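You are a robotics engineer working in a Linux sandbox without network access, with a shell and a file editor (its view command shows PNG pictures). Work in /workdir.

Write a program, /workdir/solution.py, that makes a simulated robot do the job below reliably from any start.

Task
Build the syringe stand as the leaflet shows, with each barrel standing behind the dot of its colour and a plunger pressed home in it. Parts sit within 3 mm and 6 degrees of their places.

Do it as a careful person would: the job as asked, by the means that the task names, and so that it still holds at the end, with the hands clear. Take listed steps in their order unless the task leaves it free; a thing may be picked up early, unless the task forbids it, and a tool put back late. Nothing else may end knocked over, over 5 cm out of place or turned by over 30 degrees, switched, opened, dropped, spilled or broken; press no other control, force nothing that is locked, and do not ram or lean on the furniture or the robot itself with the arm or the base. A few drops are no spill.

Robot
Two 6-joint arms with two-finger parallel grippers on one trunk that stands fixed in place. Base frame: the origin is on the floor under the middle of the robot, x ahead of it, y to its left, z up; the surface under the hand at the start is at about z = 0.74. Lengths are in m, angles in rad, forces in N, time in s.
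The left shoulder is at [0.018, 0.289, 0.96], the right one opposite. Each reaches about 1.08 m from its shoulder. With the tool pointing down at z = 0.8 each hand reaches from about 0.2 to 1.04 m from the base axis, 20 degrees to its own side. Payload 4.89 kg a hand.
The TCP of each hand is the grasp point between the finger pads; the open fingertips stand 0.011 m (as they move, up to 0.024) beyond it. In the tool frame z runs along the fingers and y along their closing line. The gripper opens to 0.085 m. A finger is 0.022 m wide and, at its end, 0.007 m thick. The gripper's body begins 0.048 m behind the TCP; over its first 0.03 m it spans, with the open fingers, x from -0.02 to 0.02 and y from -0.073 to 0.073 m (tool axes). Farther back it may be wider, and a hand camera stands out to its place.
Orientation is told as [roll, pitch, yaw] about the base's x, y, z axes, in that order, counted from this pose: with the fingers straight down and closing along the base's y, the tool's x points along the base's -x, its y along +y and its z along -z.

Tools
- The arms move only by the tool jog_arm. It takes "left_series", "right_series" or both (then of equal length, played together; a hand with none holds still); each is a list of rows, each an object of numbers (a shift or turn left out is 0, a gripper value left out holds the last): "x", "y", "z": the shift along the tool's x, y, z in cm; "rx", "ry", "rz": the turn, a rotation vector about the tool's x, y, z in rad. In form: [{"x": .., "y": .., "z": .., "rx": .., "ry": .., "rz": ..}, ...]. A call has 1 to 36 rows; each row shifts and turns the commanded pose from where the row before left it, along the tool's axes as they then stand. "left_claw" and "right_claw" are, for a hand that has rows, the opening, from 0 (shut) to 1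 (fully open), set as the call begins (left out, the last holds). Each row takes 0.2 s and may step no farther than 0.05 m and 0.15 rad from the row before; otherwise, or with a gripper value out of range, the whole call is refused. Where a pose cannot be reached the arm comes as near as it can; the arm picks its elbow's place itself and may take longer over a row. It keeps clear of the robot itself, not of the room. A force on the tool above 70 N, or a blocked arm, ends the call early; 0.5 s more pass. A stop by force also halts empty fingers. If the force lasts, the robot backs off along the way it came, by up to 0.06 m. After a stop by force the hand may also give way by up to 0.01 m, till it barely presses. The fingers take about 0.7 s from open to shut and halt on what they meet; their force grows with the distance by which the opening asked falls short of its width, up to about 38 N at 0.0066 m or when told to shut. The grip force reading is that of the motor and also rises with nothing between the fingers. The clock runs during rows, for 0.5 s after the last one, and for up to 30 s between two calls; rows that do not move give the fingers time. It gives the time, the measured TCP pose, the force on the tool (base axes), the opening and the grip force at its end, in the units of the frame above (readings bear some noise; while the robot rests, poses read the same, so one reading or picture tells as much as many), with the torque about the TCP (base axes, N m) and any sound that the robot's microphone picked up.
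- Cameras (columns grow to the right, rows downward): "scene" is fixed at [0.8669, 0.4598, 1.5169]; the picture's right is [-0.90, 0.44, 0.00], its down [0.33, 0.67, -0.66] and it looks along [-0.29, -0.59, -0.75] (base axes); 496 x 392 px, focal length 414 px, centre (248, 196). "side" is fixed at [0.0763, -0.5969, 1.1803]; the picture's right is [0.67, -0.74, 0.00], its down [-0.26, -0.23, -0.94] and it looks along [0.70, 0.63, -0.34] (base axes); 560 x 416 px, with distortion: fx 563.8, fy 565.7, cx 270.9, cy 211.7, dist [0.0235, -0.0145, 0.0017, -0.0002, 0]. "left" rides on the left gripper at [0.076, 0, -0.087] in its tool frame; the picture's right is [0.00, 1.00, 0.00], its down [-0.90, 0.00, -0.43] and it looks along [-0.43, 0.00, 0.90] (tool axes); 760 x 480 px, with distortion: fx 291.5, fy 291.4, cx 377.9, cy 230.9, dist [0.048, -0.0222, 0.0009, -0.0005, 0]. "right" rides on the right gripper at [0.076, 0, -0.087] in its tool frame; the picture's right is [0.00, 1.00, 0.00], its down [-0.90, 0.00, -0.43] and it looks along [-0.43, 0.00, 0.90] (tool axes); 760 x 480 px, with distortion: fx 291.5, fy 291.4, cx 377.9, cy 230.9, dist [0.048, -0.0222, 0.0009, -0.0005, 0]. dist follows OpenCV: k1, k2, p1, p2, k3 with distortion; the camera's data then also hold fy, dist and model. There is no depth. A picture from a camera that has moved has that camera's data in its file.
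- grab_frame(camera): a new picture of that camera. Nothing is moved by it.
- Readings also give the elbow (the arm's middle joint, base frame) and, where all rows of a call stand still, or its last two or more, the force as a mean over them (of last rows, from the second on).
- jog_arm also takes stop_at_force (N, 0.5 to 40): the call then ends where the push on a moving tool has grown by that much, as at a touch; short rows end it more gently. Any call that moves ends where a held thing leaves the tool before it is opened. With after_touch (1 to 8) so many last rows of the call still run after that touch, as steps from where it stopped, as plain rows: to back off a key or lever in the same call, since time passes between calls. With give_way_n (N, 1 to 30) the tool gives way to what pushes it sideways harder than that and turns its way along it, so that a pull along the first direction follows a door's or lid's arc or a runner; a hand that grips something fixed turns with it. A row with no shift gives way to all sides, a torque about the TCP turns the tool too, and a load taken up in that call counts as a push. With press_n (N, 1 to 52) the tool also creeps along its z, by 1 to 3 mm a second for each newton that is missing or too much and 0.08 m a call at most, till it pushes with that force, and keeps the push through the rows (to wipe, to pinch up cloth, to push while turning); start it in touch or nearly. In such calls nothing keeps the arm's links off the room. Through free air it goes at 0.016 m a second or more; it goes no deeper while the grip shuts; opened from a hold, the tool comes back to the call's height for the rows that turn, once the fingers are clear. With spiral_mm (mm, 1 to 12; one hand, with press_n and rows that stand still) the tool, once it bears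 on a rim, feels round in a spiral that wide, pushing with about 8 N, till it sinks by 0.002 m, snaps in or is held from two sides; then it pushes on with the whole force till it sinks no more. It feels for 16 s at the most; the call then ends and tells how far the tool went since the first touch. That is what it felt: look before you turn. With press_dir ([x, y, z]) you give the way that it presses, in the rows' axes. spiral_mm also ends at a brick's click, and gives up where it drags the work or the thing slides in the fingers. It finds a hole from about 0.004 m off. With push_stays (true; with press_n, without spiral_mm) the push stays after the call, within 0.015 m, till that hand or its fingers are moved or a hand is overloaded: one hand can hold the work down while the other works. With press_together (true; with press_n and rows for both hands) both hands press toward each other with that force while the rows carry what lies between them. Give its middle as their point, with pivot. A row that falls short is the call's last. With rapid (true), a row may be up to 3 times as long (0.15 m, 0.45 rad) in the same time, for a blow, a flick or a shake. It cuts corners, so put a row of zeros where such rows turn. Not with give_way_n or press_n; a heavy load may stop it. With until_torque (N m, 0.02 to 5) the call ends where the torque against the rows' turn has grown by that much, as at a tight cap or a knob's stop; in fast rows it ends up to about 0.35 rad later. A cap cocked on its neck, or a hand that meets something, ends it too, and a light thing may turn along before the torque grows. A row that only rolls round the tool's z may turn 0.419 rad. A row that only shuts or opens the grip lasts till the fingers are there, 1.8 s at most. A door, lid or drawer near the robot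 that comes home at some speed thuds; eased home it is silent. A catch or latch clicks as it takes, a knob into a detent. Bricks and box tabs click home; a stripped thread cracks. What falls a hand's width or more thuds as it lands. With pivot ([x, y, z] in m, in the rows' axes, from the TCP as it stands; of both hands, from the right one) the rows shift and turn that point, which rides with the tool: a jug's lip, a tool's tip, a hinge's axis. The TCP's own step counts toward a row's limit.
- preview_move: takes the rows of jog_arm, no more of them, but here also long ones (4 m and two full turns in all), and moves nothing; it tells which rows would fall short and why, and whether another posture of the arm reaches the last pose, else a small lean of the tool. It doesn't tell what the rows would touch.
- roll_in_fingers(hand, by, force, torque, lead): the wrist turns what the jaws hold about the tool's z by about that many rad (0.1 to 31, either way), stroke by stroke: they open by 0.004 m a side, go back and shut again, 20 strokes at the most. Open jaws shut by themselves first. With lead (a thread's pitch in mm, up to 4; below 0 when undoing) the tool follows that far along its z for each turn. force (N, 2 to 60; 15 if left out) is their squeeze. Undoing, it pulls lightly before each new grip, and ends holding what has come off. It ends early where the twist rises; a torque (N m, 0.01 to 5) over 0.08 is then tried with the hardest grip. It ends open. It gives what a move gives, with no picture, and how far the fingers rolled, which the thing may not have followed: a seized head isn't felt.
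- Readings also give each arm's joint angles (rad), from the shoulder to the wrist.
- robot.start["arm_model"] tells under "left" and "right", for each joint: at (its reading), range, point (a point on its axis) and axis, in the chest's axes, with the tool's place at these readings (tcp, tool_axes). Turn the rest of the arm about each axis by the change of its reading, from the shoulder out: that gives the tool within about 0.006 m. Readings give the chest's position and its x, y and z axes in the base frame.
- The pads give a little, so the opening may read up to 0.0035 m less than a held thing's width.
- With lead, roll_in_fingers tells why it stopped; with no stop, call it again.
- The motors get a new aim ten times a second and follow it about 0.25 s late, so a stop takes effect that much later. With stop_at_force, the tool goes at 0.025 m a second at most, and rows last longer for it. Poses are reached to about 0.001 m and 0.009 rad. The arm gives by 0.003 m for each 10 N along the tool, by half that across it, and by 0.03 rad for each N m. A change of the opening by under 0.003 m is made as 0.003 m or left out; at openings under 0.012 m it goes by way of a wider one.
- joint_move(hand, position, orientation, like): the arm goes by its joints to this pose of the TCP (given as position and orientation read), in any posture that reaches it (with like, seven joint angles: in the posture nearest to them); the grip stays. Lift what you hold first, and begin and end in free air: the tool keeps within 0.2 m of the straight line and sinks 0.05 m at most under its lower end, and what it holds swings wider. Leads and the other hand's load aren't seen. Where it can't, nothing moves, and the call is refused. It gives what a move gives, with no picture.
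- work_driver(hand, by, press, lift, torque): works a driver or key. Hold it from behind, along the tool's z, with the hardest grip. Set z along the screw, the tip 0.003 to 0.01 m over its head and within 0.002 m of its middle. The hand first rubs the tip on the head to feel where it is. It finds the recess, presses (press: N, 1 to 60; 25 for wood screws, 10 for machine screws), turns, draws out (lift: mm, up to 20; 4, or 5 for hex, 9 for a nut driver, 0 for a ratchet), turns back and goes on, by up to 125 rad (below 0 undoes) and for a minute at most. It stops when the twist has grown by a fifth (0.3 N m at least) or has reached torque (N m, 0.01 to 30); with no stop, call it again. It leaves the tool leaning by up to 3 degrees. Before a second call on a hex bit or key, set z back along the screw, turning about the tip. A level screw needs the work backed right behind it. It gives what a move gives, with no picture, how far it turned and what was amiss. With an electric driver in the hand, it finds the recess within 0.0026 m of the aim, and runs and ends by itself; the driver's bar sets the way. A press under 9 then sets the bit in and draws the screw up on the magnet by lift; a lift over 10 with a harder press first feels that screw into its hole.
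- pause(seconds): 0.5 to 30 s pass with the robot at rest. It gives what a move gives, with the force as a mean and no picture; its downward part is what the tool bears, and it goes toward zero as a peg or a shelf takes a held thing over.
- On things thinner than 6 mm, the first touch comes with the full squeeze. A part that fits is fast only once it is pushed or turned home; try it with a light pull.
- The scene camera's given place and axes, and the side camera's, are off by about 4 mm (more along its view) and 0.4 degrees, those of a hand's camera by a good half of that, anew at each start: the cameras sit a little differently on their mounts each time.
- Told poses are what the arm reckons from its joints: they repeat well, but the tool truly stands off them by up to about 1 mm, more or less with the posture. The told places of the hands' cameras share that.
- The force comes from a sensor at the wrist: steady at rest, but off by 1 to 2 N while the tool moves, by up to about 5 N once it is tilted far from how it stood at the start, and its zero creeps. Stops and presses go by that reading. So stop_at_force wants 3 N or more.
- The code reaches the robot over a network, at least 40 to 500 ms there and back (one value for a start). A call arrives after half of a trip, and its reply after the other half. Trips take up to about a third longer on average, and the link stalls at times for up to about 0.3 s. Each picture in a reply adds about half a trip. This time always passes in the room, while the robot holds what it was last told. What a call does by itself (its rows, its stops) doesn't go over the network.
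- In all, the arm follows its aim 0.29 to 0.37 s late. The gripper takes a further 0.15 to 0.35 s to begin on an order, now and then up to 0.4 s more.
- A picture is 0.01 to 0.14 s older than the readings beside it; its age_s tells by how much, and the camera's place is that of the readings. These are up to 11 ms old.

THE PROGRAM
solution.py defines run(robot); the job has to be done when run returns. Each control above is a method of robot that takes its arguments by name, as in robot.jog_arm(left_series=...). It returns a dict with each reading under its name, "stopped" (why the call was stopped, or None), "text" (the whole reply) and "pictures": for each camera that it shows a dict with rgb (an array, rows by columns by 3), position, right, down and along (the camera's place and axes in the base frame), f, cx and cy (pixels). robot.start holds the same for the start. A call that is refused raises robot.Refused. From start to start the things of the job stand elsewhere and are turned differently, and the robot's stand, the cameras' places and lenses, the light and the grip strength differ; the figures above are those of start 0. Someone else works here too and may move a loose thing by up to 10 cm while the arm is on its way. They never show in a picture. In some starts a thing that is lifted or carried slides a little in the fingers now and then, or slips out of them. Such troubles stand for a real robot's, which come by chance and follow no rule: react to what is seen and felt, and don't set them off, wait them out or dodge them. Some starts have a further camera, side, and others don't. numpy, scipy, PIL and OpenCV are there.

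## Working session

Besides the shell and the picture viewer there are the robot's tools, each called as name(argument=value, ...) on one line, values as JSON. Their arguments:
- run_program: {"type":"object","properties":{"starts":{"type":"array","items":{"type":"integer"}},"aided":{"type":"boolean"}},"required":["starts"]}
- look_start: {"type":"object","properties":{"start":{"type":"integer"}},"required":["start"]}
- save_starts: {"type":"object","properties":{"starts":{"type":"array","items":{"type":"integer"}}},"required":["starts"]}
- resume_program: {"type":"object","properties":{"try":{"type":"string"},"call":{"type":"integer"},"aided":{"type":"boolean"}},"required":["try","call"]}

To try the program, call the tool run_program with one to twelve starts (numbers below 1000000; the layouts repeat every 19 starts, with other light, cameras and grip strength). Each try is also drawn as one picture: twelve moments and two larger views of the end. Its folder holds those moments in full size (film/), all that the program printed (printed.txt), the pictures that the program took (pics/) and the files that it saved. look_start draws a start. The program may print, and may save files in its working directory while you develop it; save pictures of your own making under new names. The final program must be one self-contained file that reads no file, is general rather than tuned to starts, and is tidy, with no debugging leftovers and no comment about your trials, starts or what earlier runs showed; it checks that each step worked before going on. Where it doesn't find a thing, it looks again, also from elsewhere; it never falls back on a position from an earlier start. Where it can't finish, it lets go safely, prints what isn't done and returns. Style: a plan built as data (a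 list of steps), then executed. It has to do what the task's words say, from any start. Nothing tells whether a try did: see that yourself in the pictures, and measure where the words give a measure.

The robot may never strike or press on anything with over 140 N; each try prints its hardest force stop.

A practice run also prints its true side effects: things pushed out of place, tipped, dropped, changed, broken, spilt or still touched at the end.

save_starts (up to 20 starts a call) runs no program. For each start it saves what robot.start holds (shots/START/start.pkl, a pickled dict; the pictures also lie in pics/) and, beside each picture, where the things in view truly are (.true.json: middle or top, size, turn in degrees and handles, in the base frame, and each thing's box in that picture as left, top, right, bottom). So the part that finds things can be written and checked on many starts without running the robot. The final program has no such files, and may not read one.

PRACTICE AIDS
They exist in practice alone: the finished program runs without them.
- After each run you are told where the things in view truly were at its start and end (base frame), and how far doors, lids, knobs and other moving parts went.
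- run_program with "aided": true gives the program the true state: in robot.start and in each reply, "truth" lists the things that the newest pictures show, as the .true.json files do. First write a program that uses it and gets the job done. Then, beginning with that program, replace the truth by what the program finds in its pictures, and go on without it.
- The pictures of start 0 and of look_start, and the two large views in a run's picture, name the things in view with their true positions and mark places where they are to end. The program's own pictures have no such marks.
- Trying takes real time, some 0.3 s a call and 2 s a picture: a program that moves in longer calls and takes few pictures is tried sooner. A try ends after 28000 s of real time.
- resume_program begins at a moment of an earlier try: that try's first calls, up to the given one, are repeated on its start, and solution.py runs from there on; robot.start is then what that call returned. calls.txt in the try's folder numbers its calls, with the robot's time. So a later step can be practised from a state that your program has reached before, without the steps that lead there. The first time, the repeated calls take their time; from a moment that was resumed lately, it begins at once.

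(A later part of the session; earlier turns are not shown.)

```bash
cd /workdir; cat dev/src/50_search.py
```

```text
# -------------------------------------------------------------------------------- searching by colour

FOUND = 0.25                        # the least merit of a thing that is truly there
CELL = 0.003
GROUND = np.dstack(np.meshgrid(np.arange(0.3, 1.2, CELL), np.arange(-0.78, 0.78, CELL)))
# What a standing thing shows from above: the length, width and height of that face.
FACES = {"base": (0.26, 0.085, SLAB), "block": (0.095, 0.145, SLAB), "leaflet": (0.42, 0.03, 0.0),
         "rest": (0.254, 0.034, REST_HEIGHT + 0.010)}
# The coloured length of a loose part: points along it, its half width, and its middle's height in the part's frame.
SPINES = {"post": (np.linspace(-0.026, 0.026, 7), 0.009, 0.0305),
          "barrel": (np.linspace(-0.039, 0.039, 9), 0.0085, 0.072),
          "plunger": (np.linspace(-0.046, 0.046, 9), 0.0065, 0.050),
          "rail": (np.array([-0.122, -0.092, -0.046, 0, 0.046, 0.092, 0.122]), 0.017, 0.005)}
LYING_HEIGHT = {"post": 0.0088, "barrel": 0.009, "plunger": 0.008, "rail": 0.005}     # of that middle
BEYOND = {"post": 0.012, "barrel": 0.018, "plunger": 0.012, "rail": 0.013}          # from the last point to bare ground
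LOOKS_LIKE = {"post": ("post", "rail", "base"), "rail": ("post", "base"), "barrel": (), "plunger": ("plunger", "block")}


def table_tone(view):
    """Most of what lies before the robot is bare table."""
    points = grid(spaced(0.55, 0.9, 0.01), spaced(-0.4, 0.4, 0.01), [TABLE])
    return np.median(look_up(view.tones, view.project(points[view.sees(points, [])])), axis=0)


def colour_picture(view, colour, without, lids=()):
    """Where the picture shows the colour, leaving out the robot and some things; and what is left of the picture."""
    pixels = np.dstack(np.meshgrid(*map(np.arange, view.size)))
    covered = np.float32(view.depths(solids_of(without) + view.robot_solids, 0.002) < view.depths(lids))
    left = np.float32(view.inside(pixels) & (look_up(covered, pixels / 4) == 0))
    return left * view.likeness(colour, pixels), left


def loose_picture(view, part, known):
    """Where a loose part may show. Known things of a like colour are left out, but for the tops that it may lie on."""
    alike = [thing for thing in known if thing.kind in LOOKS_LIKE[part.kind] + ("leaflet",)]
    lids = [Solid(raised(thing.pose, SLAB + 0.003), SOLIDS[thing.kind][0].half * (0.95, 0.95, 0.01))
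            for thing in alike if thing.kind in ("base", "block")]
    picture = colour_picture(view, part.tone, alike, lids)[0] * (view.streaks() if part.kind == "plunger" else 1)
    return cv2.GaussianBlur(picture, (0, 0), 2)


def ground_map(views, colour, height, known):
    """A map from above of where the pictures show the colour at this height, leaving out the known things."""
    points = np.dstack([GROUND, np.full(GROUND.shape[:2], TABLE + height)])
    total, count = sum(np.array([look_up(image, view.project(points)) for image in colour_picture(view, colour, known)])
                       for view in views)
    return total / np.maximum(count, 1)


def within(distance, point):
    """The cells of the map that lie so near to the point."""
    return np.uint8(np.linalg.norm(GROUND - point[:2], axis=2) < distance)


def table_top(views):
    """The cells of the map that lie on the table: all between the large patches that show its colour."""
    bare = np.uint8(cv2.blur(ground_map(views, "table", 0, []), (3, 3)) > 0.6)
    bare = cv2.morphologyEx(bare, cv2.MORPH_OPEN, np.ones((9, 9)))
    outlines = cv2.findContours(bare, cv2.RETR_EXTERNAL, cv2.CHAIN_APPROX_SIMPLE)[0]
    large = [corners for corners in outlines if cv2.contourArea(corners) * CELL ** 2 > 0.02]
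    return cv2.fillConvexPoly(0 * bare, cv2.convexHull(np.vstack(large)), 1)


def face_template(kind, yaw):
    """Counts the colour inside a rectangle for it, and the colour in a rim round it against it."""
    length, width, _ = FACES[kind]
    reach = np.ceil(np.hypot(length + 0.024, width + 0.024) / 2 / CELL)
    x, y = np.meshgrid(*[np.arange(-reach, reach + 1) * CELL] * 2)
    lengthwise, across = x * np.cos(yaw) + y * np.sin(yaw), x * np.sin(yaw) - y * np.cos(yaw)
    beyond = np.maximum(abs(lengthwise) - length / 2, abs(across) - width / 2)
    inner = np.clip(0.5 - beyond / CELL, 0, 1)
    rim = np.clip(0.5 - (beyond - 0.012) / CELL, 0, 1) - inner
    if kind == "leaflet":           # it rises from this strip and hides what is behind
        rim = 3 * rim * (across < 0)
    return np.float32(inner / inner.sum() - rim / max(rim.sum(), inner.sum()))


def likely_poses(views, thing, known, area):
    """The few poses at which a thing that stands on the table may be, each also turned by a half turn."""
    length, width, height = FACES[thing.kind]
    ground = cv2.morphologyEx(ground_map(views, thing.tone, height, known), cv2.MORPH_CLOSE, np.ones((7, 7)))
    yaws = np.arange(0, np.pi, 0.012 / max(length, width))
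    scores = np.array([cv2.filter2D(ground, -1, face_template(thing.kind, yaw), borderType=cv2.BORDER_CONSTANT)
                       for yaw in yaws])
    to_origin = frame((0, -width / 2 * (thing.kind == "leaflet"), 0))
    best, poses = scores.max(axis=0) * area, []
    while len(poses) < 6 and best.max() > 0.15:
        row, column = np.unravel_index(best.argmax(), best.shape)
        for yaw in yaws[scores[:, row, column].argmax()] + np.array([0, np.pi]):
            poses.append(level(*GROUND[row, column], TABLE, yaw) @ to_origin)
        best *= 1 - within(length / 3, GROUND[row, column])
    return poses


def likely_lines(views, part, known, area):
    """The lines at which a loose part's colour stands out most over the area, as (contrast, middle, direction): one
    that lies flat on the table, and one that rests on a known thing. Random lines are drawn, and the best bred on."""
    spine, radius, _ = SPINES[part.kind]
    pictures = [loose_picture(view, part, known) for view in views]
    depths = [view.depths(solids_of(known) + view.robot_solids) for view in views]
    props = KDTree(np.vstack([carry(thing.pose, skin(thing.kind)) for thing in known if thing.kind != "leaflet"]))
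    chance, count, places = np.random.default_rng(0), 40000, GROUND[area > 0]

    def colour(points):
        return np.array([look_up(picture, view.project(at)) for view, picture, at in zip(views, pictures, points)])

    def pooled(values, points):
        """The mean over the pictures that could show each point; where those are few, it counts for less."""
        seen = np.array([view.inside(pixels := view.project(points))
                         * (look_up(depth, pixels / 4) > (points - view.eye) @ view.pose[:3, 2] - radius)
                         for view, depth in zip(views, depths)])
        return (values * seen).mean(axis=0) / (0.4 + 0.6 * seen.mean(axis=0))

    def possible(points, free):
        """Which rows of points have their middle over the area, lie above the table and, if free, have a prop."""
        propped = props.query(points[:, ::2], distance_upper_bound=0.06)[0].min(axis=1) < radius + 0.015 if free else 1
        over_area = look_up(area, (points.mean(axis=1)[:, :2] - GROUND[0, 0]) / CELL)
        return (points[..., 2].min(axis=1) > TABLE + 0.003) * over_area * propped

    def merit(middles, directions, free):
        points = middles[:, None] + spine[:, None] * directions[:, None]
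        flanks = np.array([np.cross(directions, middles - view.eye) for view in views])[:, :, None]
        flanks *= (radius + 0.008) / np.linalg.norm(flanks, axis=3, keepdims=True)
        contrast = colour([points] * len(views)) - (colour(points + flanks) + colour(points - flanks)) / 2
        ends = middles[:, None] + np.outer((-1, 1), spine[-1] + BEYOND[part.kind]) * directions[:, None]
        contrast = pooled(contrast, points).mean(axis=1) - 0.25 * colour([ends] * len(views)).mean(axis=(0, 2))
        return contrast * possible(points, free) - 0.3 * (middles[:, 2] - TABLE)

    for free in (0, 1):
        heights = TABLE + LYING_HEIGHT[part.kind] + free * chance.exponential(0.02, count)
        middles = np.c_[places[chance.integers(len(places), size=count)], heights]
        near = props.query(middles, distance_upper_bound=0.15)[0] < spine[-1] + radius + 0.015 if free else 1
        middles = middles[(near * pooled(colour([middles] * len(views)), middles)).argsort()[-300:]]
        directions = 0 * middles
        for shift, turn in ((0.008, 1.0), (0.006, 0.2), (0.004, 0.1), (0.002, 0.05), (0.001, 0.02)):
            middles, directions = (np.repeat(old, 6000 // len(old), axis=0) for old in (middles, directions))
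            steps = chance.normal(size=(2, *middles.shape)) * (1, 1, free)
            steps[1, :, 2] *= chance.random(len(middles)) ** 2
            middles, directions = middles + shift * steps[0], directions + turn * steps[1]
            directions /= np.linalg.norm(directions, axis=1, keepdims=True)
            merits = merit(middles, directions, free)
            best = merits.argsort()[-60:]
            middles, directions = middles[best], directions[best]
        yield merits.max(), middles[-1], directions[-1]


def line_frame(middle, direction):
    """A frame whose x axis runs along a line and whose y axis is level."""
    across = np.cross(UP, direction) / np.linalg.norm(direction[:2])
    return frame(middle, np.column_stack([direction, across, np.cross(direction, across)]))


def fit_loose(views, part, scene, middle, direction):
    """The best merit and place of a loose part that lies about along a line. It has to lie level on the table or to
    touch another thing."""
    flat, best = direction[2] == 0, (0.0, part.place)
    lying = frame(axes=np.eye(3) if part.kind == "rail" else np.roll(np.eye(3), 1, axis=0))
    senses = (1, -1) if part.kind in ("barrel", "plunger") else (1,)
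    rolls = (0, 25, -25, 55, -55, 90) if part.kind == "rail" and not flat else (0,)
    for slide, roll, sense in itertools.product((0, -0.012, 0.012), rolls, senses):
        pivot = line_frame(middle, sense * direction) @ nudge([slide, 0, 0, roll * DEG, 0, 0])
        part.put(pivot @ lying @ frame(-SPINES[part.kind][2] * UP), None)
        for shift, turn in ((0.004, 4 * DEG), (0.0015, 2 * DEG)):
            spin = {"barrel": 4, "rail": 1}.get(part.kind, 0) * turn
            spread = (shift, shift, 0.0007 if flat else shift, spin, 0.7 * DEG if flat else turn, turn)
            quality = fit(views, [part], scene, pivot, spread, strict=True)
        low, inclined = lowest(part.pose, SOLIDS[part.kind]) - TABLE, abs((part.pose @ inverse(lying))[2, 0]) > 4 * DEG
        rests = low > -0.006 and (low < 0.003 and not inclined
                                  or any(touch(part, other) for other in scene if other is not part))
        merit = quality * shows(views, part, scene) ** 0.4 * (1 if flat else 0.92 if rests else 0.6)
        best = max(best, (merit, part.place), key=rank)
        if best[0] > 0.78:
            break
    return best


def colour_share(views, colour, points, scene):
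    """How well the colour shows at those of the points that are in sight."""
    solids = solids_of(scene)
    shares = np.concatenate([view.likeness(colour, view.project(points))[view.sees(points, solids)] for view in views])
    return shares.sum() / (len(shares) + 1)


@lru_cache(None)
def patches(kind):
    """Points on a thing at which its own colour shows."""
    if kind in RODS:
        low, high = {"post": (0.004, 0.057), "barrel": (0.032, 0.103), "plunger": (0.012, 0.074)}[kind]
        top = {"barrel": grid((-0.0135, -0.0115, 0.0115, 0.0135), [0], [0.1153]),
               "plunger": grid((-0.003, 0, 0.003), (-0.002, 0.002), [0.1008])}.get(kind, [])
        return np.array([*grid([0], [0], spaced(low, high, 0.004)), *top])
    if kind == "leaflet":
        return carry(SOLIDS[kind][0].pose, grid(spaced(-0.2, 0.2, 0.02), [-0.002], (-0.138, 0.138)))
    if kind == "rest":
        return patches("rail") + REST_HEIGHT * UP
    a, b, c = SOLIDS[kind][0].half
    if kind == "block":
        return grid((-0.041, -0.009, 0.009, 0.041), (-0.066, -0.04, -0.02, 0.027, 0.066), [SLAB])
    return grid(spaced(0.005 - a, a - 0.005, 0.015), (0.0045 - b, b - 0.0045), [2 * c])


def hiding(thing, scene):
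    """The things that may hide this one's patches."""
    return [other for other in scene if other.tone != thing.tone or apart(other.pose, thing.pose) > 0.015]


def shows(views, thing, scene, colour=""):
    """How well the thing's colour shows where the thing is thought to be."""
    return colour_share(views, colour or thing.tone, carry(thing.pose, patches(thing.kind)), hiding(thing, scene))


def in_sight(view, thing, scene):
    return view.sees(carry(thing.pose, patches(thing.kind)), solids_of(hiding(thing, scene))).mean() > 0.3


def covers_bore(views, plunger, scene):
    """Whether the mouth of the plunger's barrel shows grey in all pictures from above, and not the barrel's own hue."""
    points = carry(plunger.holder.pose, grid((-0.002, 0, 0.002), (-0.002, 0, 0.002), [LENGTH["barrel"] + 0.0005]))
    solids = solids_of(scene, but=plunger)
    grey, hue = (np.array(TONES[colour][0][:2]) for colour in ("plunger", plunger.holder.colour))
    for view in (view for view in views if view.eye[2] - points[0, 2] > 0.4 * np.linalg.norm(view.eye - points[0])):
        tones = (look_up(view.tones, view.project(points)) - view.hand.table_tone)[view.sees(points, solids), :2]
        if len(tones) > 4 and np.median((tones - grey) @ (hue - grey)) > 0.55 * np.sum((hue - grey) ** 2):
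            return False
    return True


def dot_colours(views, base, scene):
    """For each barrel hole and each colour, how well that colour shows in the hole's dot."""
    dots = [carry(base.pose, grid((x - 0.002, x + 0.002), (DOT_ROW - 0.002, DOT_ROW + 0.002), [SLAB]))
            for x in BARREL_HOLES]
    return np.array([[colour_share(views, colour, dot, scene) for colour in COLOURS] for dot in dots])


def best_match(table):
    """The colour for each row of the table, each colour used once, and the worst agreement."""
    order = max(itertools.permutations(range(4)), key=lambda order: table[range(4), order].sum())
    return [COLOURS[k] for k in order], table[range(4), order].min()


def on_table(millimetres, degrees):
    """The spread of a thing that stands on a level top."""
    return np.array([millimetres / 1000, millimetres / 1000, 0.001, 0, 0, degrees * DEG])


def agreement(views, group, scene):
    """How well a thing's edges show in the better half of the pictures. Each is fitted by itself, since cameras whose
    seats are not yet known disagree a little."""
    thing, place, shares = group[0], group[0].place, []
    for view in views:
        shares.append(fit([view], group, scene, thing.pose, on_table(2, 0.5), strict=True))
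        thing.place = place
    return np.mean(sorted(shares)[len(shares) // 2:])


def search(views, group, known, area, facing=(0, 0)):
    """Puts the first thing of the group, which stands on the table, where the pictures show it best, if they do.
    Its y axis does not point against the facing."""
    thing, scene, found = group[0], group + known, [(FOUND, group[0].place)]
    for pose in likely_poses(views, thing, known, area):
        if pose[:2, 1] @ facing >= 0:
            thing.place = pose
            fit(views, group, scene, thing.pose, on_table(12, 5))
            fit(views, group, scene, thing.pose, on_table(4, 2))
            merit = agreement(views, group, scene) * shows(views, thing, scene)
            if thing.kind == "base":
                merit *= 0.5 + 0.5 * dot_colours(views, thing, scene).max(axis=1).mean()
            found.append((merit, thing.place))
    merit, thing.place = max(found, key=rank)
    return merit > FOUND
```

```bash
cd /workdir; cat dev/src/70_workplace.py
```

```text
# -------------------------------------------------------------------------------- finding one's way

PARTS = ("post", "rail", "barrel", "plunger")
STILL_THERE = 0.52                  # the least merit of a thing that has stayed in its place
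LYING_THERE = 0.42                  # the same for a part that has fallen, which may lie in shade
# Poses of the left hand, which the right one mirrors: position, tilt, heading.
PARKED = (((0.38, 0.36, 1.06), 0, 0), ((0.66, 0.42, 1.1), 0, -10), ((0.24, 0.42, 1.06), -10, 20))
OVERVIEWS = ((((0.46, 0.24, 1.13), 22, -8), ((0.62, 0.20, 1.13), 20, -25)),
             (((0.42, 0.38, 1.15), 28, -20), ((0.70, 0.30, 1.17), 10, -55)))
CALIBRATION = ((10, -10), (0, -70), (0, 60), (40, -25), (25, 20))
CLOSE_LOOKS = ((25, 25), (5, -45), (35, 75), (45, -5), (45, 40), (-15, 0), (15, -85), (0, 90))


def mirrored(hand, position, tilt, heading):
    return tool_pose(np.multiply(position, (1, hand.sign, 1)), (0, -tilt * DEG, hand.sign * heading * DEG))


def kit():
    """The things to be found, in groups: one that stands on the table, and what it bears."""
    groups = [[Thing(kind, np.eye(4))] for kind in ("base", "block", "block", "rest", "leaflet")]
    for block in groups[1:3]:
        block += [Thing(kind, level(*place), block[0]) for kind, *place in BLOCK_SLOTS]
    groups[3].append(Thing("rail", level(0, 0, REST_HEIGHT), groups[3][0]))
    return groups


class Workplace:
    """The two hands, what is known of the things, and the ways to move among them and to look at them."""

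    def __init__(self, robot):
        readings = dict(robot.start)
        self.hands = left, right = [Hand(robot, side, readings) for side in ("left", "right")]
        left.other, right.other = right, left
        self.things, self.lost, self.holes = [], [], {}
        self.base = self.area = None
        self.sides, self.anchor = (-0.65, 0.65), np.eye(4)

    @property
    def free_hands(self):
        return [hand for hand in self.hands if not hand.load]

    def all(self, *kinds):
        return [thing for thing in self.things if thing.kind in kinds]

    def group(self, thing):
        return [thing] + [other for other in self.things if other is not thing and other.rides_on(thing)]

    def room(self, *without, rods=(), slack=0.0):
        return Room([thing for thing in self.things if thing not in without], self.sides, rods, slack)

    # ---------------------------------------------------------------------------- getting about

    def lifted_clear(self, hand, pose, extra=0.0):
        return raised(pose, max(0, CLEAR_HEIGHT + extra - hand_low(pose, hand.opening, hand.load_solids)))

    def route(self, hand, goal, other_at):
        """The corners of a free way to the goal, if there is one. Longer ways lead over the tops of the parts."""
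        room = self.room(hand.load, rods=hand.other.rods(other_at))

        def gap(pose):
            spare, links = hand.arm.posture(pose)
            if spare <= 0.003:
                return -1
            return min(room.gap(pose, hand.opening, hand.load_solids), room.arm_gap(pose, links))

        def over(pose, extra, back):
            inward = (hand.arm.shoulder - pose[:3, 3]) * (1, 1, 0)
            return shifted(self.lifted_clear(hand, pose, extra), back * inward / np.linalg.norm(inward))

        def bowed(way, out):
            halfway = between(*way[:2], apart(*way[:2]) / 2 + 1e-4, 9)[0]
            return [way[0], shifted(halfway, (0, hand.sign * out, 0)), *way[1:]]

        ways = [[goal]] if apart(hand.aim, goal) < 0.03 else []
        ways += [[over(hand.aim, extra, back * (k & 1)), over(goal, extra, back * (k >> 1)), goal]
                 for extra in (0, 0.05, 0.14) for back, k in ((0, 0), (0.04, 1), (0.04, 2), (0.04, 3), (0.12, 3))]
        ways += [bowed(way, out) for out in (0.06, 0.14) for way in ways[-15::5]]
        at_start, at_goal, best = gap(hand.aim), gap(goal), (-0.003, None)
        for way in ways if at_goal > 0 else ():
            worst = np.inf
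            for pose in along([hand.aim] + way, 0.012, 0.1):
                needed = min(0.012, at_start + apart(pose, hand.aim) / 8, at_goal + apart(pose, goal) / 8)
                worst = min(worst, gap(pose) - needed)
                if worst < best[0]:
                    break
            if worst > -0.0005:
                return way
            best = max(best, (worst, way), key=rank)
        return best[1]

    def travel(self, hand, goal, last=-UP):
        """Takes the hand to the goal, gently where that lies among the parts. An idle hand in the way goes aside."""
        other, way = hand.other, self.route(hand, goal, hand.other.aim)
        for place in (mirrored(other, *pose) for pose in PARKED if not other.load):
            if way is None and (aside := self.route(other, place, hand.aim)) and (way := self.route(hand, goal, place)):
                other.move(*aside)
        if way is None:
            raise Setback(f"there is no free way for the {hand.side} hand")
        if len(way) > 1 and way[-2][2, 3] > goal[2, 3] + 0.01 and self.lifted_clear(hand, goal)[2, 3] > goal[2, 3]:
            hand.move(*way[:-1])
            hand.move(goal, last=last, step=0.005, stop_at_force=7)
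        else:
            hand.move(*way, last=last)

    def park(self, hand):
        self.travel(hand, mirrored(hand, *PARKED[0]))

    def vantage(self, hand, tool, point):
        """A pose, turned like the tool pose, at which the hand is clear of the parts and its camera sees the point."""
        pose, (_, pitch, heading) = self.lifted_clear(hand, tool, 0.007), tool_angles(tool)
        ahead, eye = np.array([np.cos(heading), np.sin(heading), 0]), (pose @ hand.mount)[:3, 3]
        back = np.clip((eye[2] - point[2]) * np.tan(min(7 * DEG - pitch, 70 * DEG)) - (point - eye) @ ahead, 0, 0.1)
        room, inward = self.room(hand.load), (hand.arm.shoulder - point) * (1, 1, 0)
        if hand.load and hand.load.kind == "rail":      # it would hide what lies right under it
            pose = shifted(pose, 0.075 * pose[:3, 1] * np.sign(pose[:3, 1] @ inward))
        for inset, share, lift in itertools.product((0, 0.03, 0.06, 0.1, 0.15, 0.2), (1, 0.5, 0), (0, 0.06, 0.12)):
            goal = shifted(pose, inset * inward - share * back * ahead + lift * UP)
            gap, reach = room.margins(hand.arm, [(goal, 0.05 if hand.load else FULL_OPENING)], hand.load_solids)
            if gap > 0.01 and reach > 0.015:
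                return goal
        return None

    def stand_off(self, hand, tool, point):
        goal = self.vantage(hand, tool, point)
        if goal is None:
            raise Setback(f"the {hand.side} hand has no place to look from")
        if hand.other.aim[2, 3] < 1.0 and not hand.other.load:
            self.park(hand.other)
        self.travel(hand, goal)

    # ---------------------------------------------------------------------------- looking round

    def overview(self, poses):
        views = []
        for pose, hand in itertools.product(poses, self.free_hands):
            self.travel(hand, mirrored(hand, *pose))
            views.append(hand.look())
        return views

    def survey(self):
        """Finds all things and reads their colours."""
        views = []
        for hand in self.hands:
            hand.move(raised(hand.aim, max(0, 1.08 - hand.aim[2, 3])), last=UP)
        for poses in OVERVIEWS:
            self.things, missing = [], []
            views += self.overview(poses)
            self.area = table_top(views)
            spanned = GROUND[self.area > 0, 1]
            self.sides = spanned.min(initial=-0.54) - 0.08, spanned.max(initial=0.54) + 0.08
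            for group in kit():
                found = search(views, group, self.things, self.area, (group[0].kind == "leaflet", 0))
                (self.things if found else missing).extend(group)
            if not missing:
                break
        if any(thing.kind != "leaflet" for thing in missing):
            raise Setback(f"the {missing[0].name} was not found")
        self.base, barrels = self.things[0], self.all("barrel")
        hues = np.array([[shows(views, barrel, self.things, colour) for colour in COLOURS] for barrel in barrels])
        for barrel, colour in zip(barrels, best_match(hues)[0]):
            barrel.colour = colour
        close, places = [], []
        for hand in self.hands:
            close += self.calibrate(hand)
            places.append(self.base.pose[:3, 3])
        agreed = np.r_[np.mean(places, axis=0)[:2], TABLE]
        self.base.place = frame(agreed, self.base.pose[:3, :3])
        for hand, place in zip(self.hands, places):
            hand.correct(agreed - place)
        colours, worst = best_match(dot_colours(close, self.base, self.things))
        if worst < 0.3:
            raise Setback("the dots on the base could not be read")
        self.holes = dict(zip(colours, BARREL_HOLES))
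        for thing in self.all("block", "rest", "leaflet"):
            fit(views, self.group(thing), self.things, thing.pose, on_table(4, 1))

    def calibrate(self, hand):
        """Finds how the camera sits on the hand, from pictures of the base taken from several sides."""
        views, middle = [], carry(self.base.pose, SLAB * UP)
        for tilt, heading in CALIBRATION:
            self.stand_off(hand, mirrored(hand, middle * (1, hand.sign, 1), tilt, heading), middle)
            views.append(hand.look())
        hand.mount_error = np.eye(4)
        fit(views, [self.base], self.things, self.base.pose, on_table(6, 2))
        fit(views, [self.base], self.things, self.base.pose, on_table(3, 1), calibrate=True)
        still = on_table(0.3, 0.1) / 3
        if min(fit([view], [self.base], self.things, self.base.pose, still, strict=True) for view in views) < 0.35:
            hand.mount_error = np.eye(4)
            raise Setback("the base did not stay where it was")
        return views

    def close_views(self, point, past=()):
        """Pictures of a spot from two sides, as far as they can be had, taken by the nearer free hand. Sides from which
        the spot shows past the given things come first."""
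        hand = min(self.free_hands, key=lambda hand: -hand.sign * point[1])
        tools, views = [mirrored(hand, point * (1, hand.sign, 1), *slant) for slant in CLOSE_LOOKS], []
        goals = [(tool, goal) for tool in tools if (goal := self.vantage(hand, tool, point)) is not None]

        def hidden(option):
            eye, spots = (option[1] @ hand.mount)[:3, 3], point + grid((-0.015, 0, 0.015), (-0.015, 0, 0.015), [0])
            return np.sum(first_hit(eye, spots - eye, solids_of(past)) < 1) // 3

        for tool, _ in sorted(goals, key=hidden)[:2]:
            self.stand_off(hand, tool, point)
            if hand.opening < 0.07:
                hand.jaws(FULL_OPENING)
            views.append(hand.look())
        return views

    def measure(self, views, thing, spread, pivot=None, turns=(0,)):
        """Measures anew where a thing is; tells whether the pictures show it about where it was. While the fit is poor,
        it is tried with the thing turned about its axis."""
        place, pivot = thing.place, frame(thing.middle) if pivot is None else pivot
        group, found = [member for member in self.group(thing) if not member.in_barrel], [(STILL_THERE, place)]
        for turn in turns:
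            thing.place = place @ level(0, 0, 0, turn * DEG)
            merit = fit(views, group, self.things, pivot, spread) * shows(views, thing, self.things) ** 0.25
            found.append((merit - 0.06 * bool(turn), thing.place))
            if merit > 0.75:
                break
        merit, thing.place = max(found, key=rank)
        return merit > STILL_THERE

    def measure_standing(self, views, part):
        """The same for a part in a block or in the stand, with the play that it has there. One that is found within
        the measuring error of its seat's height is counted as sitting right down."""
        if part.in_barrel:
            return covers_bore(views, part, self.things)
        lean, turn = (0.4 if part.kind == "rail" else 1.5) * DEG, {"barrel": 7, "rail": 0.5}.get(part.kind, 0) * DEG
        spread = np.array([0.0007, 0.0007, 0.002 if part.holder is self.base else 0.0005, lean, lean, turn])
        pivot = part.pose @ frame(min(0.03, LENGTH[part.kind] / 2) * UP)
        found = self.measure(views, part, spread, pivot, (0, 30, -30, 60, -60, 90) if part.kind == "barrel" else (0,))
        x, y, z = part.place[:3, 3]
        if part.holder is self.base and z < SEATED[part.kind] + 0.003:
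            part.place = frame((x, y, SEATED[part.kind]), part.place[:3, :3])
            if part.kind == "rail" and lean_of(part.place) < 1.5 * DEG:
                part.place = level(x, y, SEATED["rail"], yaw_of(part.place))
        return found

    def track(self, views, thing, spread=None):
        if not (self.measure_standing(views, thing) if spread is None else self.measure(views, thing, spread)):
            if thing.kind in PARTS:
                self.lose(thing)
            raise Setback(f"the {thing.name} is not where it was")

    # ---------------------------------------------------------------------------- finding again

    def lose(self, part):
        self.things.remove(part)
        self.lost.append(part)

    def take_stock(self):
        """Looks for what has been moved or dropped; if need be from other places too, and behind base and blocks."""
        views = []
        for poses in OVERVIEWS:
            views += self.overview(poses)
            missing = [thing for thing in self.all("base", "block", "leaflet") if not self.find_again(views, thing)]
            for part in list(self.lost):
                self.seek(views, part)
            if not self.lost and all(thing.kind == "leaflet" for thing in missing):
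                return
        for stand in self.all("base", "block"):
            behind = np.array([max(carry(stand.pose, skin(stand.kind))[:, 0]) + 0.015, stand.middle[1], TABLE + 0.01])
            if self.lost and (views := self.close_views(behind, past=self.things)):
                for part in list(self.lost):
                    self.seek(views, part)

    def find_again(self, views, thing):
        group = self.group(thing)
        others, near = [other for other in self.things if other not in group], self.area * within(0.2, thing.middle)
        return self.measure(views, thing, on_table(4, 1.5)) or search(views, group, others, near, thing.pose[:2, 1])

    def seek(self, views, part):
        """Looks for a lost part where it last stood, then wherever its colour shows."""
        self.lost.remove(part)
        self.things.append(part)
        found = False
        try:
            found = self.find_standing(views, part) or self.find_loose(views, part)
        finally:
            if not found:
                self.lose(part)

    def find_standing(self, views, part):
        if part.stand:
            part.stands.insert(0, (part.holder, part.place))
        for part.holder, part.place in part.stands:
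            close = part.stand and shows(views, part, self.things) > FOUND and self.close_views(part.middle)
            if close and self.measure(close, part.stand, on_table(3, 1)) and self.measure_standing(close, part):
                return True
        part.put(part.pose, None)
        return False

    def open_table(self):
        """The cells of the map that the hands reach, but for the table's rim and the leaflet's foot plate."""
        in_reach = np.maximum(*(within(1.06, hand.arm.shoulder) for hand in self.hands))
        area = cv2.erode(self.area, np.ones((13, 13))) * in_reach
        for leaflet in self.all("leaflet"):
            local = (GROUND - leaflet.pose[:2, 3]) @ leaflet.pose[:2, :2]
            area[(np.abs(local[..., 0]) < 0.235) & (local[..., 1] > 0)] = 0
        return area

    def find_loose(self, views, part):
        known, area = [thing for thing in self.things if thing is not part], self.open_table()
        found = [(LYING_THERE, part.place)]
        for _ in range(2):
            for contrast, spot, _ in sorted(likely_lines(views, part, known, area), key=rank, reverse=True):
                wanted = contrast > 0.15 and (area * within(0.01, spot)).any() and max(map(rank, found)) < 0.62
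                if wanted and len(close := self.close_views(spot, past=known)) == 2:
                    for _, middle, direction in likely_lines(close, part, known, within(0.04, spot)):
                        found.append(fit_loose(close, part, self.things, middle, direction))
                area = area * (1 - within(0.035, spot))
        merit, part.place = max(found, key=rank)
        return merit > LYING_THERE

    # ---------------------------------------------------------------------------- two views

    def watch(self, hand, tool, seat):
        """Takes the idle hand to where its camera sees the seat from the side while this hand works there."""
        watcher, point = hand.other, np.r_[seat[:2, 3], TABLE + 0.11]
        swept = (hand.aim, tool, raised(tool, 0.09), self.lifted_clear(hand, tool))
        room = self.room(hand.load, rods=[rod for pose in swept for rod in hand.rods(pose)])
        in_way = solids_of(self.things, but=hand.load) + hand.solids(raised(tool, 0.06))
        sights = [carry(seat, grid([0], [0], spaced(0.04, 0.16, 0.01))),
                  carry(self.base.pose, patches("base") + 0.002 * UP)]

        def cost(pose, least=0.02):
            eye, gaze = (pose @ watcher.mount)[:3, 3], backed(pose, -0.1)[:3, 3] - pose[:3, 3]
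            gap, reach = room.margins(watcher.arm, [(pose, FULL_OPENING)])
            if gap < least or reach < least or turn_between(pose, watching(watcher, point, point - eye)) > 9 * DEG:
                return np.inf
            hidden = sum(np.mean(first_hit(eye, points - eye, in_way) < 1) for points in sights)
            in_line = np.cos(np.arctan2(gaze[1], gaze[0]) - tool_angles(tool)[2]) ** 2
            return 1.5 * in_line + hidden + 4 * np.linalg.norm(point - eye)

        options = [watching(watcher, point, distance * tool_pose((0, 0, 0), (0, -slant * DEG, heading * DEG))[:3, 2])
                   for distance in (0.33, 0.39, 0.47) for slant in (50, 38) for heading in range(-150, 151, 15)]
        staying = cost(watcher.aim) - 0.3
        for price, pose in sorted(((cost(pose), pose) for pose in options), key=rank):
            if price >= staying:
                break
            if way := self.route(watcher, pose, hand.aim):
                watcher.move(*way)
                break
        if np.isinf(cost(watcher.aim, 0.015)):
            raise Setback(f"the {watcher.side} hand has no place to watch from")
        if watcher.opening < 0.07:
            watcher.jaws(FULL_OPENING)

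    def first_views(self, hand):
        """The watcher measures the base. The arms disagree a little, so its picture is then anchored on as much of the
        stand as the working hand sees."""
        own, side = hand.look(), hand.other.look()
        self.track([side], self.base, on_table(4, 1.5))
        watched = self.base.pose
        self.measure([own], self.base, on_table(1.5, 0.4))
        self.anchor = side.correction = self.base.pose @ inverse(watched)
        return [own, side]

    def views(self, hand):
        """New pictures from both hands, the watcher's anchored as before."""
        own, side = hand.look(), hand.other.look()
        side.correction = self.anchor
        self.track([own, side], self.base, on_table(1.5, 0.5))
        return [own, side]

    def measure_load(self, hand, views):
        """Measures how the part lies between the fingers; it may have slid there or swung round the grip."""
        part, held, found = hand.load, hand.load.pose, []
        across, axis = hand.pose[:3, 1], held[:3, 2]
        pivot = frame(backed(hand.pose, -0.012)[:3, 3],
                      Rotation.align_vectors([axis, across], [UP, (0, 1, 0)], (10, 1))[0].as_matrix())
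        spread = np.array([0.002, 0.001, 0.003, 0.5 * DEG, 3 * DEG, (0.5 if part.kind == "rail" else 1.5) * DEG])
        near = [(0, 0), (0.005, 0), (0, -7), (0, 7)]
        far = [(0.002, swing * side) for swing in range(14, 64, 7) for side in (-1, 1)]
        if part.kind == "post":                         # held at its middle, it only slides
            spread[4], near, far = 0.7 * DEG, near[:2], [(0.01, 0), (0.015, 0), (0.02, 0)]
        for guesses in (near, far):
            for slide, swing in guesses:
                part.put(pivot @ nudge([0, 0, -slide, 0, swing * DEG, 0]) @ inverse(pivot) @ held, hand)
                fit(views, [part], self.things, pivot, spread * (2, 1, 2, 1, 1, 1))
                quality = fit(views, [part], self.things, pivot, spread / 2, strict=True)
                merit = quality ** 2 * shows(views, part, self.things) ** 0.5
                found.append((merit * (1 if slide or swing else 1.1), part.place))
            merit, part.place = max(found, key=rank)
            if merit > 0.66:
                break
        if merit < 0.2:
            part.put(held, hand)
            raise Setback(f"the {part.name} cannot be made out in the hand")
        hand.middle = (part.place[:3, 3] + part.place[:3, 2] * carry(inverse(part.pose), pivot[:3, 3])[2])[1]


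def watching(hand, point, sight):
    """The tool pose at which the hand's camera sees the point along the line of sight, well clear of the fingers."""
    slant, heading = np.arctan2(np.hypot(*sight[:2]), -sight[2]), np.arctan2(sight[1], sight[0])
    tool = tool_pose((0, 0, 0), (0, 10 * DEG - slant, heading))
    return shifted(tool, point - sight - (tool @ hand.mount)[:3, 3])
```

```bash
cd /workdir; cat dev/src/80_job.py dev/src/90_plan.py
```

```text
# -------------------------------------------------------------------------------- the skills

SQUARE = 3.5 * DEG                  # how far a flange may be turned from the line of the rail
PRESS_FORCES = (14, 24, 38)         # tried in turn until the plunger snaps
GIVE = 0.00045                      # of the arm, for each newton, with some to spare
PRESS_POINT = (0.010, 0, 0.0235)    # the edge of the shut fingertips, in the tool frame


@dataclass(eq=False)
class Step:
    """Something to do with a part whose seat lies so far along the base, once some other steps are done."""
    action: str
    part: Thing
    hole: float = 0.0
    after: tuple = ()
    done: bool = False
    setbacks: int = 0

    @property
    def sort(self):
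        return self.action, self.part.kind

    def __str__(self):
        return f"{self.action.replace('_', ' ')} the {self.part.name}"


class Builder(Workplace):
    """What the hands can do with the parts. Each action checks its result and raises Setback if that is amiss."""

    def __init__(self, robot):
        super().__init__(robot)
        self.chance = np.random.default_rng(0)

    def whim(self, step):
        """A random cost, so that a step that has failed is tried in another way."""
        return self.chance.uniform(0, 0.4 * step.setbacks)

    def seat(self, step):
        return self.base.pose @ level(step.hole, HOLE_ROW, SEATED[step.part.kind])

    def mate(self, step):
        """The part that this one goes into: the rail for a barrel, a barrel for a plunger."""
        return step.after[0].part if step.part.kind in ("barrel", "plunger") else None

    def mouth(self, step):
        """The seat, shifted by the play that the rail or the barrel has taken."""
        seat, mate = self.seat(step), self.mate(step)
        if mate is None:
            return seat
        if mate.kind == "barrel":
            offset = carry(mate.pose, LENGTH["barrel"] * UP) - seat[:3, 3]
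        else:
            offset = min(carry(mate.pose, grid(BARREL_HOLES, [0], [0])) - seat[:3, 3], key=np.linalg.norm) / 2
        return shifted(seat, offset * (1, 1, 0))

    def settled(self, step, pose):
        """The holder and the place of the part when it is built in at this pose. A plunger follows its barrel."""
        if step.part.kind == "plunger":
            return self.mate(step), frame((SEATED["plunger"] - SEATED["barrel"]) * UP)
        return self.base, inverse(self.base.pose) @ pose

    def offset(self, step):
        """How far the part is beside its place, and how far over it."""
        offset = step.part.middle - carry(self.seat(step), LENGTH[step.part.kind] / 2 * UP)
        return np.hypot(*offset[:2]), offset[2]

    def sits(self, step):
        """Whether the part is in its place; a plunger may still stand high."""
        beside, over = self.offset(step)
        tilt = (1.5 if step.part.kind == "rail" else 4) * DEG
        return beside < 0.0035 and (over < 0.003 or step.part.kind == "plunger") and lean_of(step.part.pose) < tilt

    def skew(self, part):
        return wrap(yaw_of(part.pose) - yaw_of(self.base.pose), np.pi)

    # ---------------------------------------------------------------------------- taking and leaving

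    def take_hold(self, hand, part, grip, width):
        """Looks at the part from above and from close by, and shuts the fingers on it."""
        stand = part.stand or part
        self.stand_off(hand, part.pose @ grip, np.r_[part.middle[:2], min(part.middle[2], TABLE + SLAB)])
        hand.jaws(width + JAW_PLAY[part.kind])
        views = [hand.look()]
        self.track(views, stand, on_table(4, 1.5 if stand.kind not in RODS else 5))
        self.travel(hand, backed(part.pose @ grip, APPROACH), last=(part.pose @ grip)[:3, 2])
        views.append(hand.look())
        latest = views[1:] if part.stand or in_sight(views[1], part, self.things) else views
        self.track(latest, stand, on_table(1, 0.3 if stand.kind not in RODS else 2))
        if stand is not part:
            self.track(views, part)
        tool = part.pose @ grip @ frame((0, -hand.middle, 0))
        touched = hand.feel(backed(tool, APPROACH - 0.005), tool, force=8)
        blocked = touched and apart(hand.pose, tool) > (0.004 if part.stand else 0.007)
        if not blocked:
            hand.jaws(0)
        if blocked or abs(hand.opening - width) > 0.004:
            if hand.opening < 0.004:
                part.put(part.pose, None)
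            hand.jaws(width + JAW_PLAY[part.kind])
            hand.move(backed(tool, APPROACH), last=-tool[:3, 2], step=0.01)
            self.lose(part)
            trouble = "met something on their way to" if blocked else "did not close on"
            raise Setback(f"the fingers {trouble} the {part.name}")

    def fetch(self, hand, part, grip):
        self.take_hold(hand, part, grip, GRIP_WIDTH[part.kind])
        out = part.pose[:3, 2] if lean_of(part.pose) < 30 * DEG else UP
        depth = (ENTRY if part.stand is self.base else DRAW_OUT)[part.kind]
        slide = self.room(part).slide_out(part)
        part.stands = [(part.holder, part.place)] if part.stand else []
        part.put(part.pose, hand)
        hand.load = part
        if slide.any():
            hand.feel(raised(hand.aim, 0.002), shifted(hand.aim, slide + 0.002 * UP), force=8)
        hand.move(shifted(hand.aim, (depth + 0.01) * out), last=out, step=0.015)

    def release(self, hand, pose, holder, way):
        part, hand.load = hand.load, None
        hand.jaws(GRIP_WIDTH[part.kind] + 0.7 * JAW_PLAY[part.kind])
        part.put(pose, holder)
        hand.move(*way, last=-hand.aim[:3, 2], step=0.006)

    def lay_down(self, hand, step):
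        """Lays the part on a free spot of the table, from where it can be taken up in a better way."""
        part, room = hand.load, self.room(hand.load)
        length = part.place[:3, 0 if part.kind == "rail" else 2]
        spots = GROUND[::20, ::20][cv2.erode(self.area, np.ones((61, 61)), borderValue=0)[::20, ::20] > 0]
        options = []
        for spot, heading in itertools.product(spots, range(-120, 121, 30)):
            tool = tool_pose((*spot, 0), (0, np.arctan(length[2] / length[0]), heading * DEG))
            tool = raised(tool, TABLE + 0.003 - hand_low(tool, hand.opening, hand.load_solids))
            free = box_gap(room.points * (1, 1, 0) + TABLE * UP, placed_solids(part.kind, tool @ part.place))
            if free > 0.03 and hand.arm.posture(tool)[0] > 0.03:
                cost = heading_cost(hand.arm, tool, part.kind) + 2 * apart(tool, hand.aim) - 15 * min(free, 0.1)
                cost += 4 * max(0.7, np.linalg.norm(tool[:3, 3] - hand.arm.shoulder))
                options.append((cost + self.whim(step), tool))
        tools = [tool for _, tool in sorted(options, key=rank)[:40]
                 if np.isfinite(risk(*room.margins(hand.arm, [(tool, 0.03), (raised(tool, 0.04), 0.03)])))]
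        if not tools:
            raise Setback(f"there is no place for the {part.name} on the table")

        def lying(tool):
            return Thing(part.kind, raised(tool @ part.place, TABLE - lowest(tool @ part.place, SOLIDS[part.kind])))

        handy = (tool for tool in tools[:12] if choose_grip(self.hands, room, lying(tool), self.seat(step))[0])
        tool = next(handy, tools[0])
        self.travel(hand, raised(tool, 0.01))
        hand.feel(raised(tool, -0.008), force=3, step=0.002)
        part.stands = []
        self.release(hand, lying(tool).pose, None, [backed(raised(hand.aim, 0.002), APPROACH)])
        self.look_after(part)

    def push_free(self, step):
        """Pushes a part that no grip fits round toward more room, with the shut fingertips."""
        part = step.part
        hand, tool, stroke = choose_push(self.hands, self.room(part, slack=0.0015), part, lambda: self.whim(step))
        if part.stand or hand is None:
            self.lose(part)
            raise Setback(f"no grip on the {part.name} has room")
        middle = part.middle
        self.stand_off(hand, tool, middle)
        self.track([hand.look()], part, on_table(3, 3))
        hand.jaws(0)
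        tool = shifted(tool, (part.middle - middle) * (1, 1, 0))
        self.travel(hand, tool)
        hand.feel(shifted(tool, stroke), force=3)
        part.put(shifted(part.pose, hand.aim[:3, 3] - tool[:3, 3]), None)
        hand.move(shifted(hand.aim, 0.03 * UP - 0.003 * stroke / np.linalg.norm(stroke)), last=UP, step=0.01)
        self.look_after(part)

    def look_after(self, part):
        """Finds a part that has just been left lying."""
        self.lose(part)
        if views := self.close_views(part.middle):
            self.seek(views, part)

    # ---------------------------------------------------------------------------- building in

    def build_in(self, step):
        part = step.part
        if part.holder not in self.hands and part not in self.lost and (part.in_barrel or self.sits(step)):
            part.holder, part.place = self.settled(step, part.pose)
            return
        if any(other is not part and apart(other.pose, self.seat(step)) < 0.01 for other in self.all(part.kind)):
            raise Setback(f"another {part.kind} stands in the place")
        hand = self.pick_up(step)
        self.bring(hand, step)
        for misses in range(4):
            self.line_up(hand, step)
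            if self.insert(hand, step, misses):
                return self.let_go(hand, step)
            hand.move(raised(hand.aim, ENTRY[part.kind] + HOVER - self.offset(step)[1]), last=UP, step=0.015)
            self.measure_load(hand, self.views(hand))
        raise Setback(f"the {part.name} does not go in")

    def pick_up(self, step):
        """Gets the part into a hand, held so that it can be built in."""
        part = step.part
        for hand in self.hands:
            if hand.load is part and step.setbacks % 3 and self.seated_tool(hand, step, required=False) is not None:
                return hand
            if hand.load:
                self.lay_down(hand, step)
        for _ in range(4):
            if part in self.lost:
                raise Setback(f"the {part.name} cannot be found")
            hand, grip = self.grip_for(step, self.seat(step))
            if hand:
                self.fetch(hand, part, grip)
                return hand
            hand, grip = self.grip_for(step, None)
            if hand:
                self.fetch(hand, part, grip)
                self.lay_down(hand, step)
            else:
                self.push_free(step)
        raise Setback(f"no grip on the {part.name} has room")

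    def grip_for(self, step, seat):
        """A hand and a grip for the part, if need be with scant room. A loose post or rail is alike both ways up."""
        part = step.part
        places = [part.place]
        if part.kind in ("post", "rail") and not part.holder:
            places.append(part.place @ nudge([0, 0, LENGTH[part.kind], np.pi, 0, 0]))
        for slack, part.place in itertools.product((0, 0.0015), places):
            hand, grip = choose_grip(self.hands, self.room(part, slack=slack), part, seat, lambda: self.whim(step))
            if hand:
                break
        return hand, grip

    def seated_tool(self, hand, step, required=True):
        """The tool pose at which the part, held as it is, would sit in its place."""
        grip, mouth = inverse(hand.load.place), self.mouth(step)
        cost, turn = placing_risk(hand.arm, self.room(hand.load, slack=0.003), hand.load.kind, mouth, grip)
        if np.isfinite(cost):
            return mouth @ level(0, 0, 0, turn) @ grip
        if required:
            raise Setback(f"the {hand.load.name} cannot be built in as it is held")

    def bring(self, hand, step):
        tool = self.seated_tool(hand, step)
        for hole in BARREL_HOLES if step.part.kind == "barrel" else [step.hole]:
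            in_hole = shifted(tool @ step.part.place, (hole - step.hole) * self.base.pose[:3, 0])
            step.part.stands.append(self.settled(step, in_hole))
        self.stand_off(hand, tool, np.r_[self.seat(step)[:2, 3], TABLE + SLAB])
        self.watch(hand, tool, self.seat(step))
        views = self.first_views(hand)
        if self.mate(step):
            self.track(views, self.mate(step))
        self.measure_load(hand, views)

    def line_up(self, hand, step):
        """Holds the part upright just over its place, as both cameras see it."""
        for moves in range(4):
            hover = raised(self.seated_tool(hand, step), ENTRY[step.part.kind] + HOVER)
            if moves and apart(hover, hand.pose) < 0.003 and turn_between(hover, hand.pose) < 0.6 * (1 + moves) * DEG:
                return
            watching_from = hand.other.aim
            self.travel(hand, hover)
            if hand.other.aim is not watching_from:
                raise Setback("the watching hand had to make way")
            self.measure_load(hand, self.views(hand))

    def insert(self, hand, step, misses):
        """Lowers the part into its place; tells whether it went in far enough to be let go. A post and the rail are
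        set right down; the others drop the last bit, since the fingers have no room lower down."""
        part, drops = hand.load, step.part.kind in ("barrel", "plunger")
        height = release_height(part.kind, inverse(part.place))
        aside = (self.mouth(step)[:3, 3] - carry(part.pose, 0.029 * (part.kind == "barrel") * UP)) * (1, 1, 0)
        goal = shifted(hand.aim, aside + (height - self.offset(step)[1] - 0.003 * (not drops)) * UP)
        if not hand.feel(shifted(hand.aim, aside - 0.003 * UP), goal, force=4, step=0.0025) and drops:
            return True
        if part.kind == "post" and self.offset(step)[1] > 0.003:
            hand.feel(goal, force=11, step=0.0006)
        if self.offset(step)[1] > height + 0.003 and (part.kind == "post" or misses > 1):
            hand.feel_round(8 if part.kind == "post" else 4)
        self.measure_load(hand, self.views(hand))
        beside, over = self.offset(step)
        return beside < 0.005 and over < height + (0.008 if drops else 0.003)

    def let_go(self, hand, step):
        part = hand.load
        turn = yaw_of(part.pose) - yaw_of(self.base.pose)
        holder, place = self.settled(step, self.mouth(step) @ level(0, 0, 0, turn))
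        self.release(hand, holder.pose @ place, holder, way_out(part.kind, hand.aim))
        self.track(self.views(hand), part)
        if not (part.in_barrel or self.sits(step)):
            self.lose(part)
            raise Setback(f"the {part.name} does not sit right")

    # ---------------------------------------------------------------------------- finishing

    def inspect(self, step):
        """Looks at the stand from above and measures the barrels and plungers in it."""
        views = self.close_views(carry(self.base.pose, (0, HOLE_ROW, 0.07)))
        if not views:
            raise Setback("no hand has a place to look from")
        self.track(views, self.base, on_table(4, 1.5))
        for part in self.all("barrel", "plunger"):
            if part.stand is self.base:
                self.track(views, part)

    def square(self, step):
        """Turns a barrel until its flange lies along the rail."""
        part = step.part
        if abs(self.skew(part)) < SQUARE:
            return
        room = self.room(*(thing for thing in self.all("barrel", "plunger") if apart(thing.pose, part.pose) < 0.04))
        options = []
        for hand, (cost, grip, width) in itertools.product(self.free_hands, turning_grips()):
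            tools = [part.pose @ level(0, 0, 0, -share * self.skew(part)) @ grip for share in (0, 0.5, 1)]
            stations = [(backed(tool, back), width + JAW_PLAY["barrel"]) for tool in tools for back in (0, APPROACH)]
            stations.append((tools[0], width))
            cost += heading_cost(hand.arm, tools[0], "rail") + risk(*room.margins(hand.arm, stations))
            options.append((cost + self.whim(step), hand, grip, width))
        cost, hand, grip, width = min(options, key=rank)
        if np.isinf(cost):
            raise Setback(f"no grip on the {part.name} has room")
        self.take_hold(hand, part, grip, width)
        turned = part.pose @ level(0, 0, 0, -self.skew(part))
        hand.feel(turned @ inverse(part.pose) @ hand.aim, force=8)
        hand.jaws(width + JAW_PLAY["barrel"])
        part.put(turned, self.base)
        hand.move(backed(hand.aim, APPROACH), last=-hand.aim[:3, 2], step=0.01)
        self.inspect(step)
        if abs(self.skew(part)) > SQUARE:
            raise Setback(f"the flange of the {part.name} is still askew")

    def press(self, step):
        """Presses a plunger home with the shut fingertips."""
        top, room = carry(step.part.pose, LENGTH["plunger"] * UP), self.room(step.part, step.after[0].after[0].part)
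        options = []
        for hand, tilt, heading in itertools.product(self.free_hands, (30, 40, 20), range(-60, 61, 15)):
            tool = aimed(top, tilt * DEG, heading * DEG, 0) @ frame(np.negative(PRESS_POINT))
            cost = abs(tilt - 30) / 30 + heading_cost(hand.arm, tool, "plunger")
            cost += 2 * abs(top[1] - hand.arm.shoulder[1])
            cost += risk(*room.margins(hand.arm, [(tool, 0.0), (raised(tool, 0.03), 0.0)]))
            options.append((cost + self.whim(step), hand, tool))
        _, hand, tool = min(options, key=rank)
        grip = inverse(step.part.pose) @ tool
        self.stand_off(hand, tool, np.r_[top[:2], TABLE + SLAB])
        views = [hand.look()]
        self.track(views, self.base, on_table(4, 1.5))
        self.track(views, step.part)
        hand.jaws(0)
        tool = step.part.pose @ grip @ frame((0, -hand.middle, 0))
        self.travel(hand, raised(tool, 0.0095))
        hand.sounds.clear()
        for force in PRESS_FORCES:
            firm = hand.feel(raised(tool, -0.002 - GIVE * force), force=force, step=0.001)
            if snapped := "snap" in "".join(hand.sounds):
                break
        over = carry(hand.pose, PRESS_POINT)[2] - self.seat(step)[2, 3] - LENGTH["plunger"]
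        hand.move(raised(tool, 0.025), last=UP)
        if not (snapped or firm and over < 0.002 and step.setbacks):
            raise Setback("the plunger did not snap home")

    # ---------------------------------------------------------------------------- setbacks

    def get_clear(self):
        """Lifts both hands from among the parts and takes them aside."""
        for hand in self.hands:
            if hand.load and not hand.holds_load:
                hand.load.put(hand.load.pose, None)
                self.lose(hand.load)
                hand.load = None
            if self.lifted_clear(hand, hand.aim)[2, 3] > hand.aim[2, 3] + 0.002:
                hand.follow(between(hand.aim, self.lifted_clear(hand, hand.aim), 0.015, 0.1))
        for hand in sorted(self.hands, key=lambda hand: hand.load is not None):
            self.park(hand)

    def recover(self):
        self.get_clear()
        self.take_stock()


# -------------------------------------------------------------------------------- the plan

MOST_SETBACKS = 8                   # at any one step
MOST_IN_ALL = 40


def make_plan(builder):
    """The steps in the leaflet's order. Parts that stand in front in their block are taken first."""
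    def right_to_left(holes):
        return sorted(holes, key=lambda x: carry(builder.base.pose, (x, 0, 0))[1])

    posts = sorted(builder.all("post"), key=lambda post: post.pose[1, 3])
    posts = [Step("build_in", post, hole) for post, hole in zip(posts, right_to_left(POST_HOLES))]
    rail = Step("build_in", builder.all("rail")[0], after=tuple(posts))
    barrels = sorted(builder.all("barrel"), key=lambda barrel: barrel.place[1, 3])
    barrels = [Step("build_in", barrel, builder.holes[barrel.colour], (rail,)) for barrel in barrels]
    barrel_at = {step.hole: step for step in barrels}
    plungers = sorted(builder.all("plunger"), key=lambda plunger: (plunger.holder.pose[1, 3], plunger.place[1, 3]))
    holes = np.array(right_to_left(BARREL_HOLES))[[1, 0, 2, 3]]
    plungers = [Step("build_in", plunger, hole, (barrel_at[hole],)) for plunger, hole in zip(plungers, holes)]
    presses = [Step("press", step.part, step.hole, (step,)) for step in plungers]

    def truing():
        squarings = [Step("square", step.part, step.hole, (step,)) for step in barrels]
        return [Step("inspect", builder.base, after=(rail,)), *squarings]

    return [*posts, rail, *barrels, *truing(), *plungers, *presses, *truing()]


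def next_step(plan, hands):
    """The first step that can be done. Among its like, one whose part is in a hand or that failed less goes first."""
    ready = [step for step in plan
             if not step.done and step.setbacks < MOST_SETBACKS and all(other.done for other in step.after)]
    alike = itertools.takewhile(lambda step: step.sort == ready[0].sort, ready)
    return min(alike, key=lambda step: (step.part.holder not in hands, step.setbacks // 2), default=None)


def reopen(plan, builder):
    """Steps whose part is out of its place have to be done again, and so has all that follows from them."""
    for step in plan:
        if step.action == "build_in" and (step.part in builder.lost or step.part.stand is not builder.base):
            step.done = False
        step.done &= all(other.done for other in step.after)


def attempt(what, action, *arguments):
    """Tells whether the action worked. A fit that breaks down on a useless picture is a setback like any other."""
    try:
        action(*arguments)
    except (Setback, ValueError) as setback:
        print(f"Setback while trying to {what}: {setback}.")
        return False
    return True


def execute(plan, builder):
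    """Does the steps; after a setback it looks round and takes up whatever is not done."""
    while (step := next_step(plan, builder.hands)) and sum(step.setbacks for step in plan) < MOST_IN_ALL:
        step.done = attempt(step, getattr(builder, step.action), step)
        if not step.done:
            step.setbacks += 1
            any(attempt("look round", builder.recover) for _ in range(3))
            reopen(plan, builder)
    for step in plan:
        if step.part.holder in builder.hands:
            attempt(f"lay down the {step.part.name}", builder.lay_down, step.part.holder, step)


def run(robot):
    builder = Builder(robot)
    if not any(attempt("find the parts", builder.survey) for _ in range(4)):
        print("Nothing is done: the parts were not found.")
        return
    plan = make_plan(builder)
    execute(plan, builder)
    attempt("take the hands away", builder.get_clear)
    undone = dict.fromkeys(str(step) for step in plan if not step.done)
    print("Not done: " + ", ".join(undone) + "." if undone else "The stand is built.")
```

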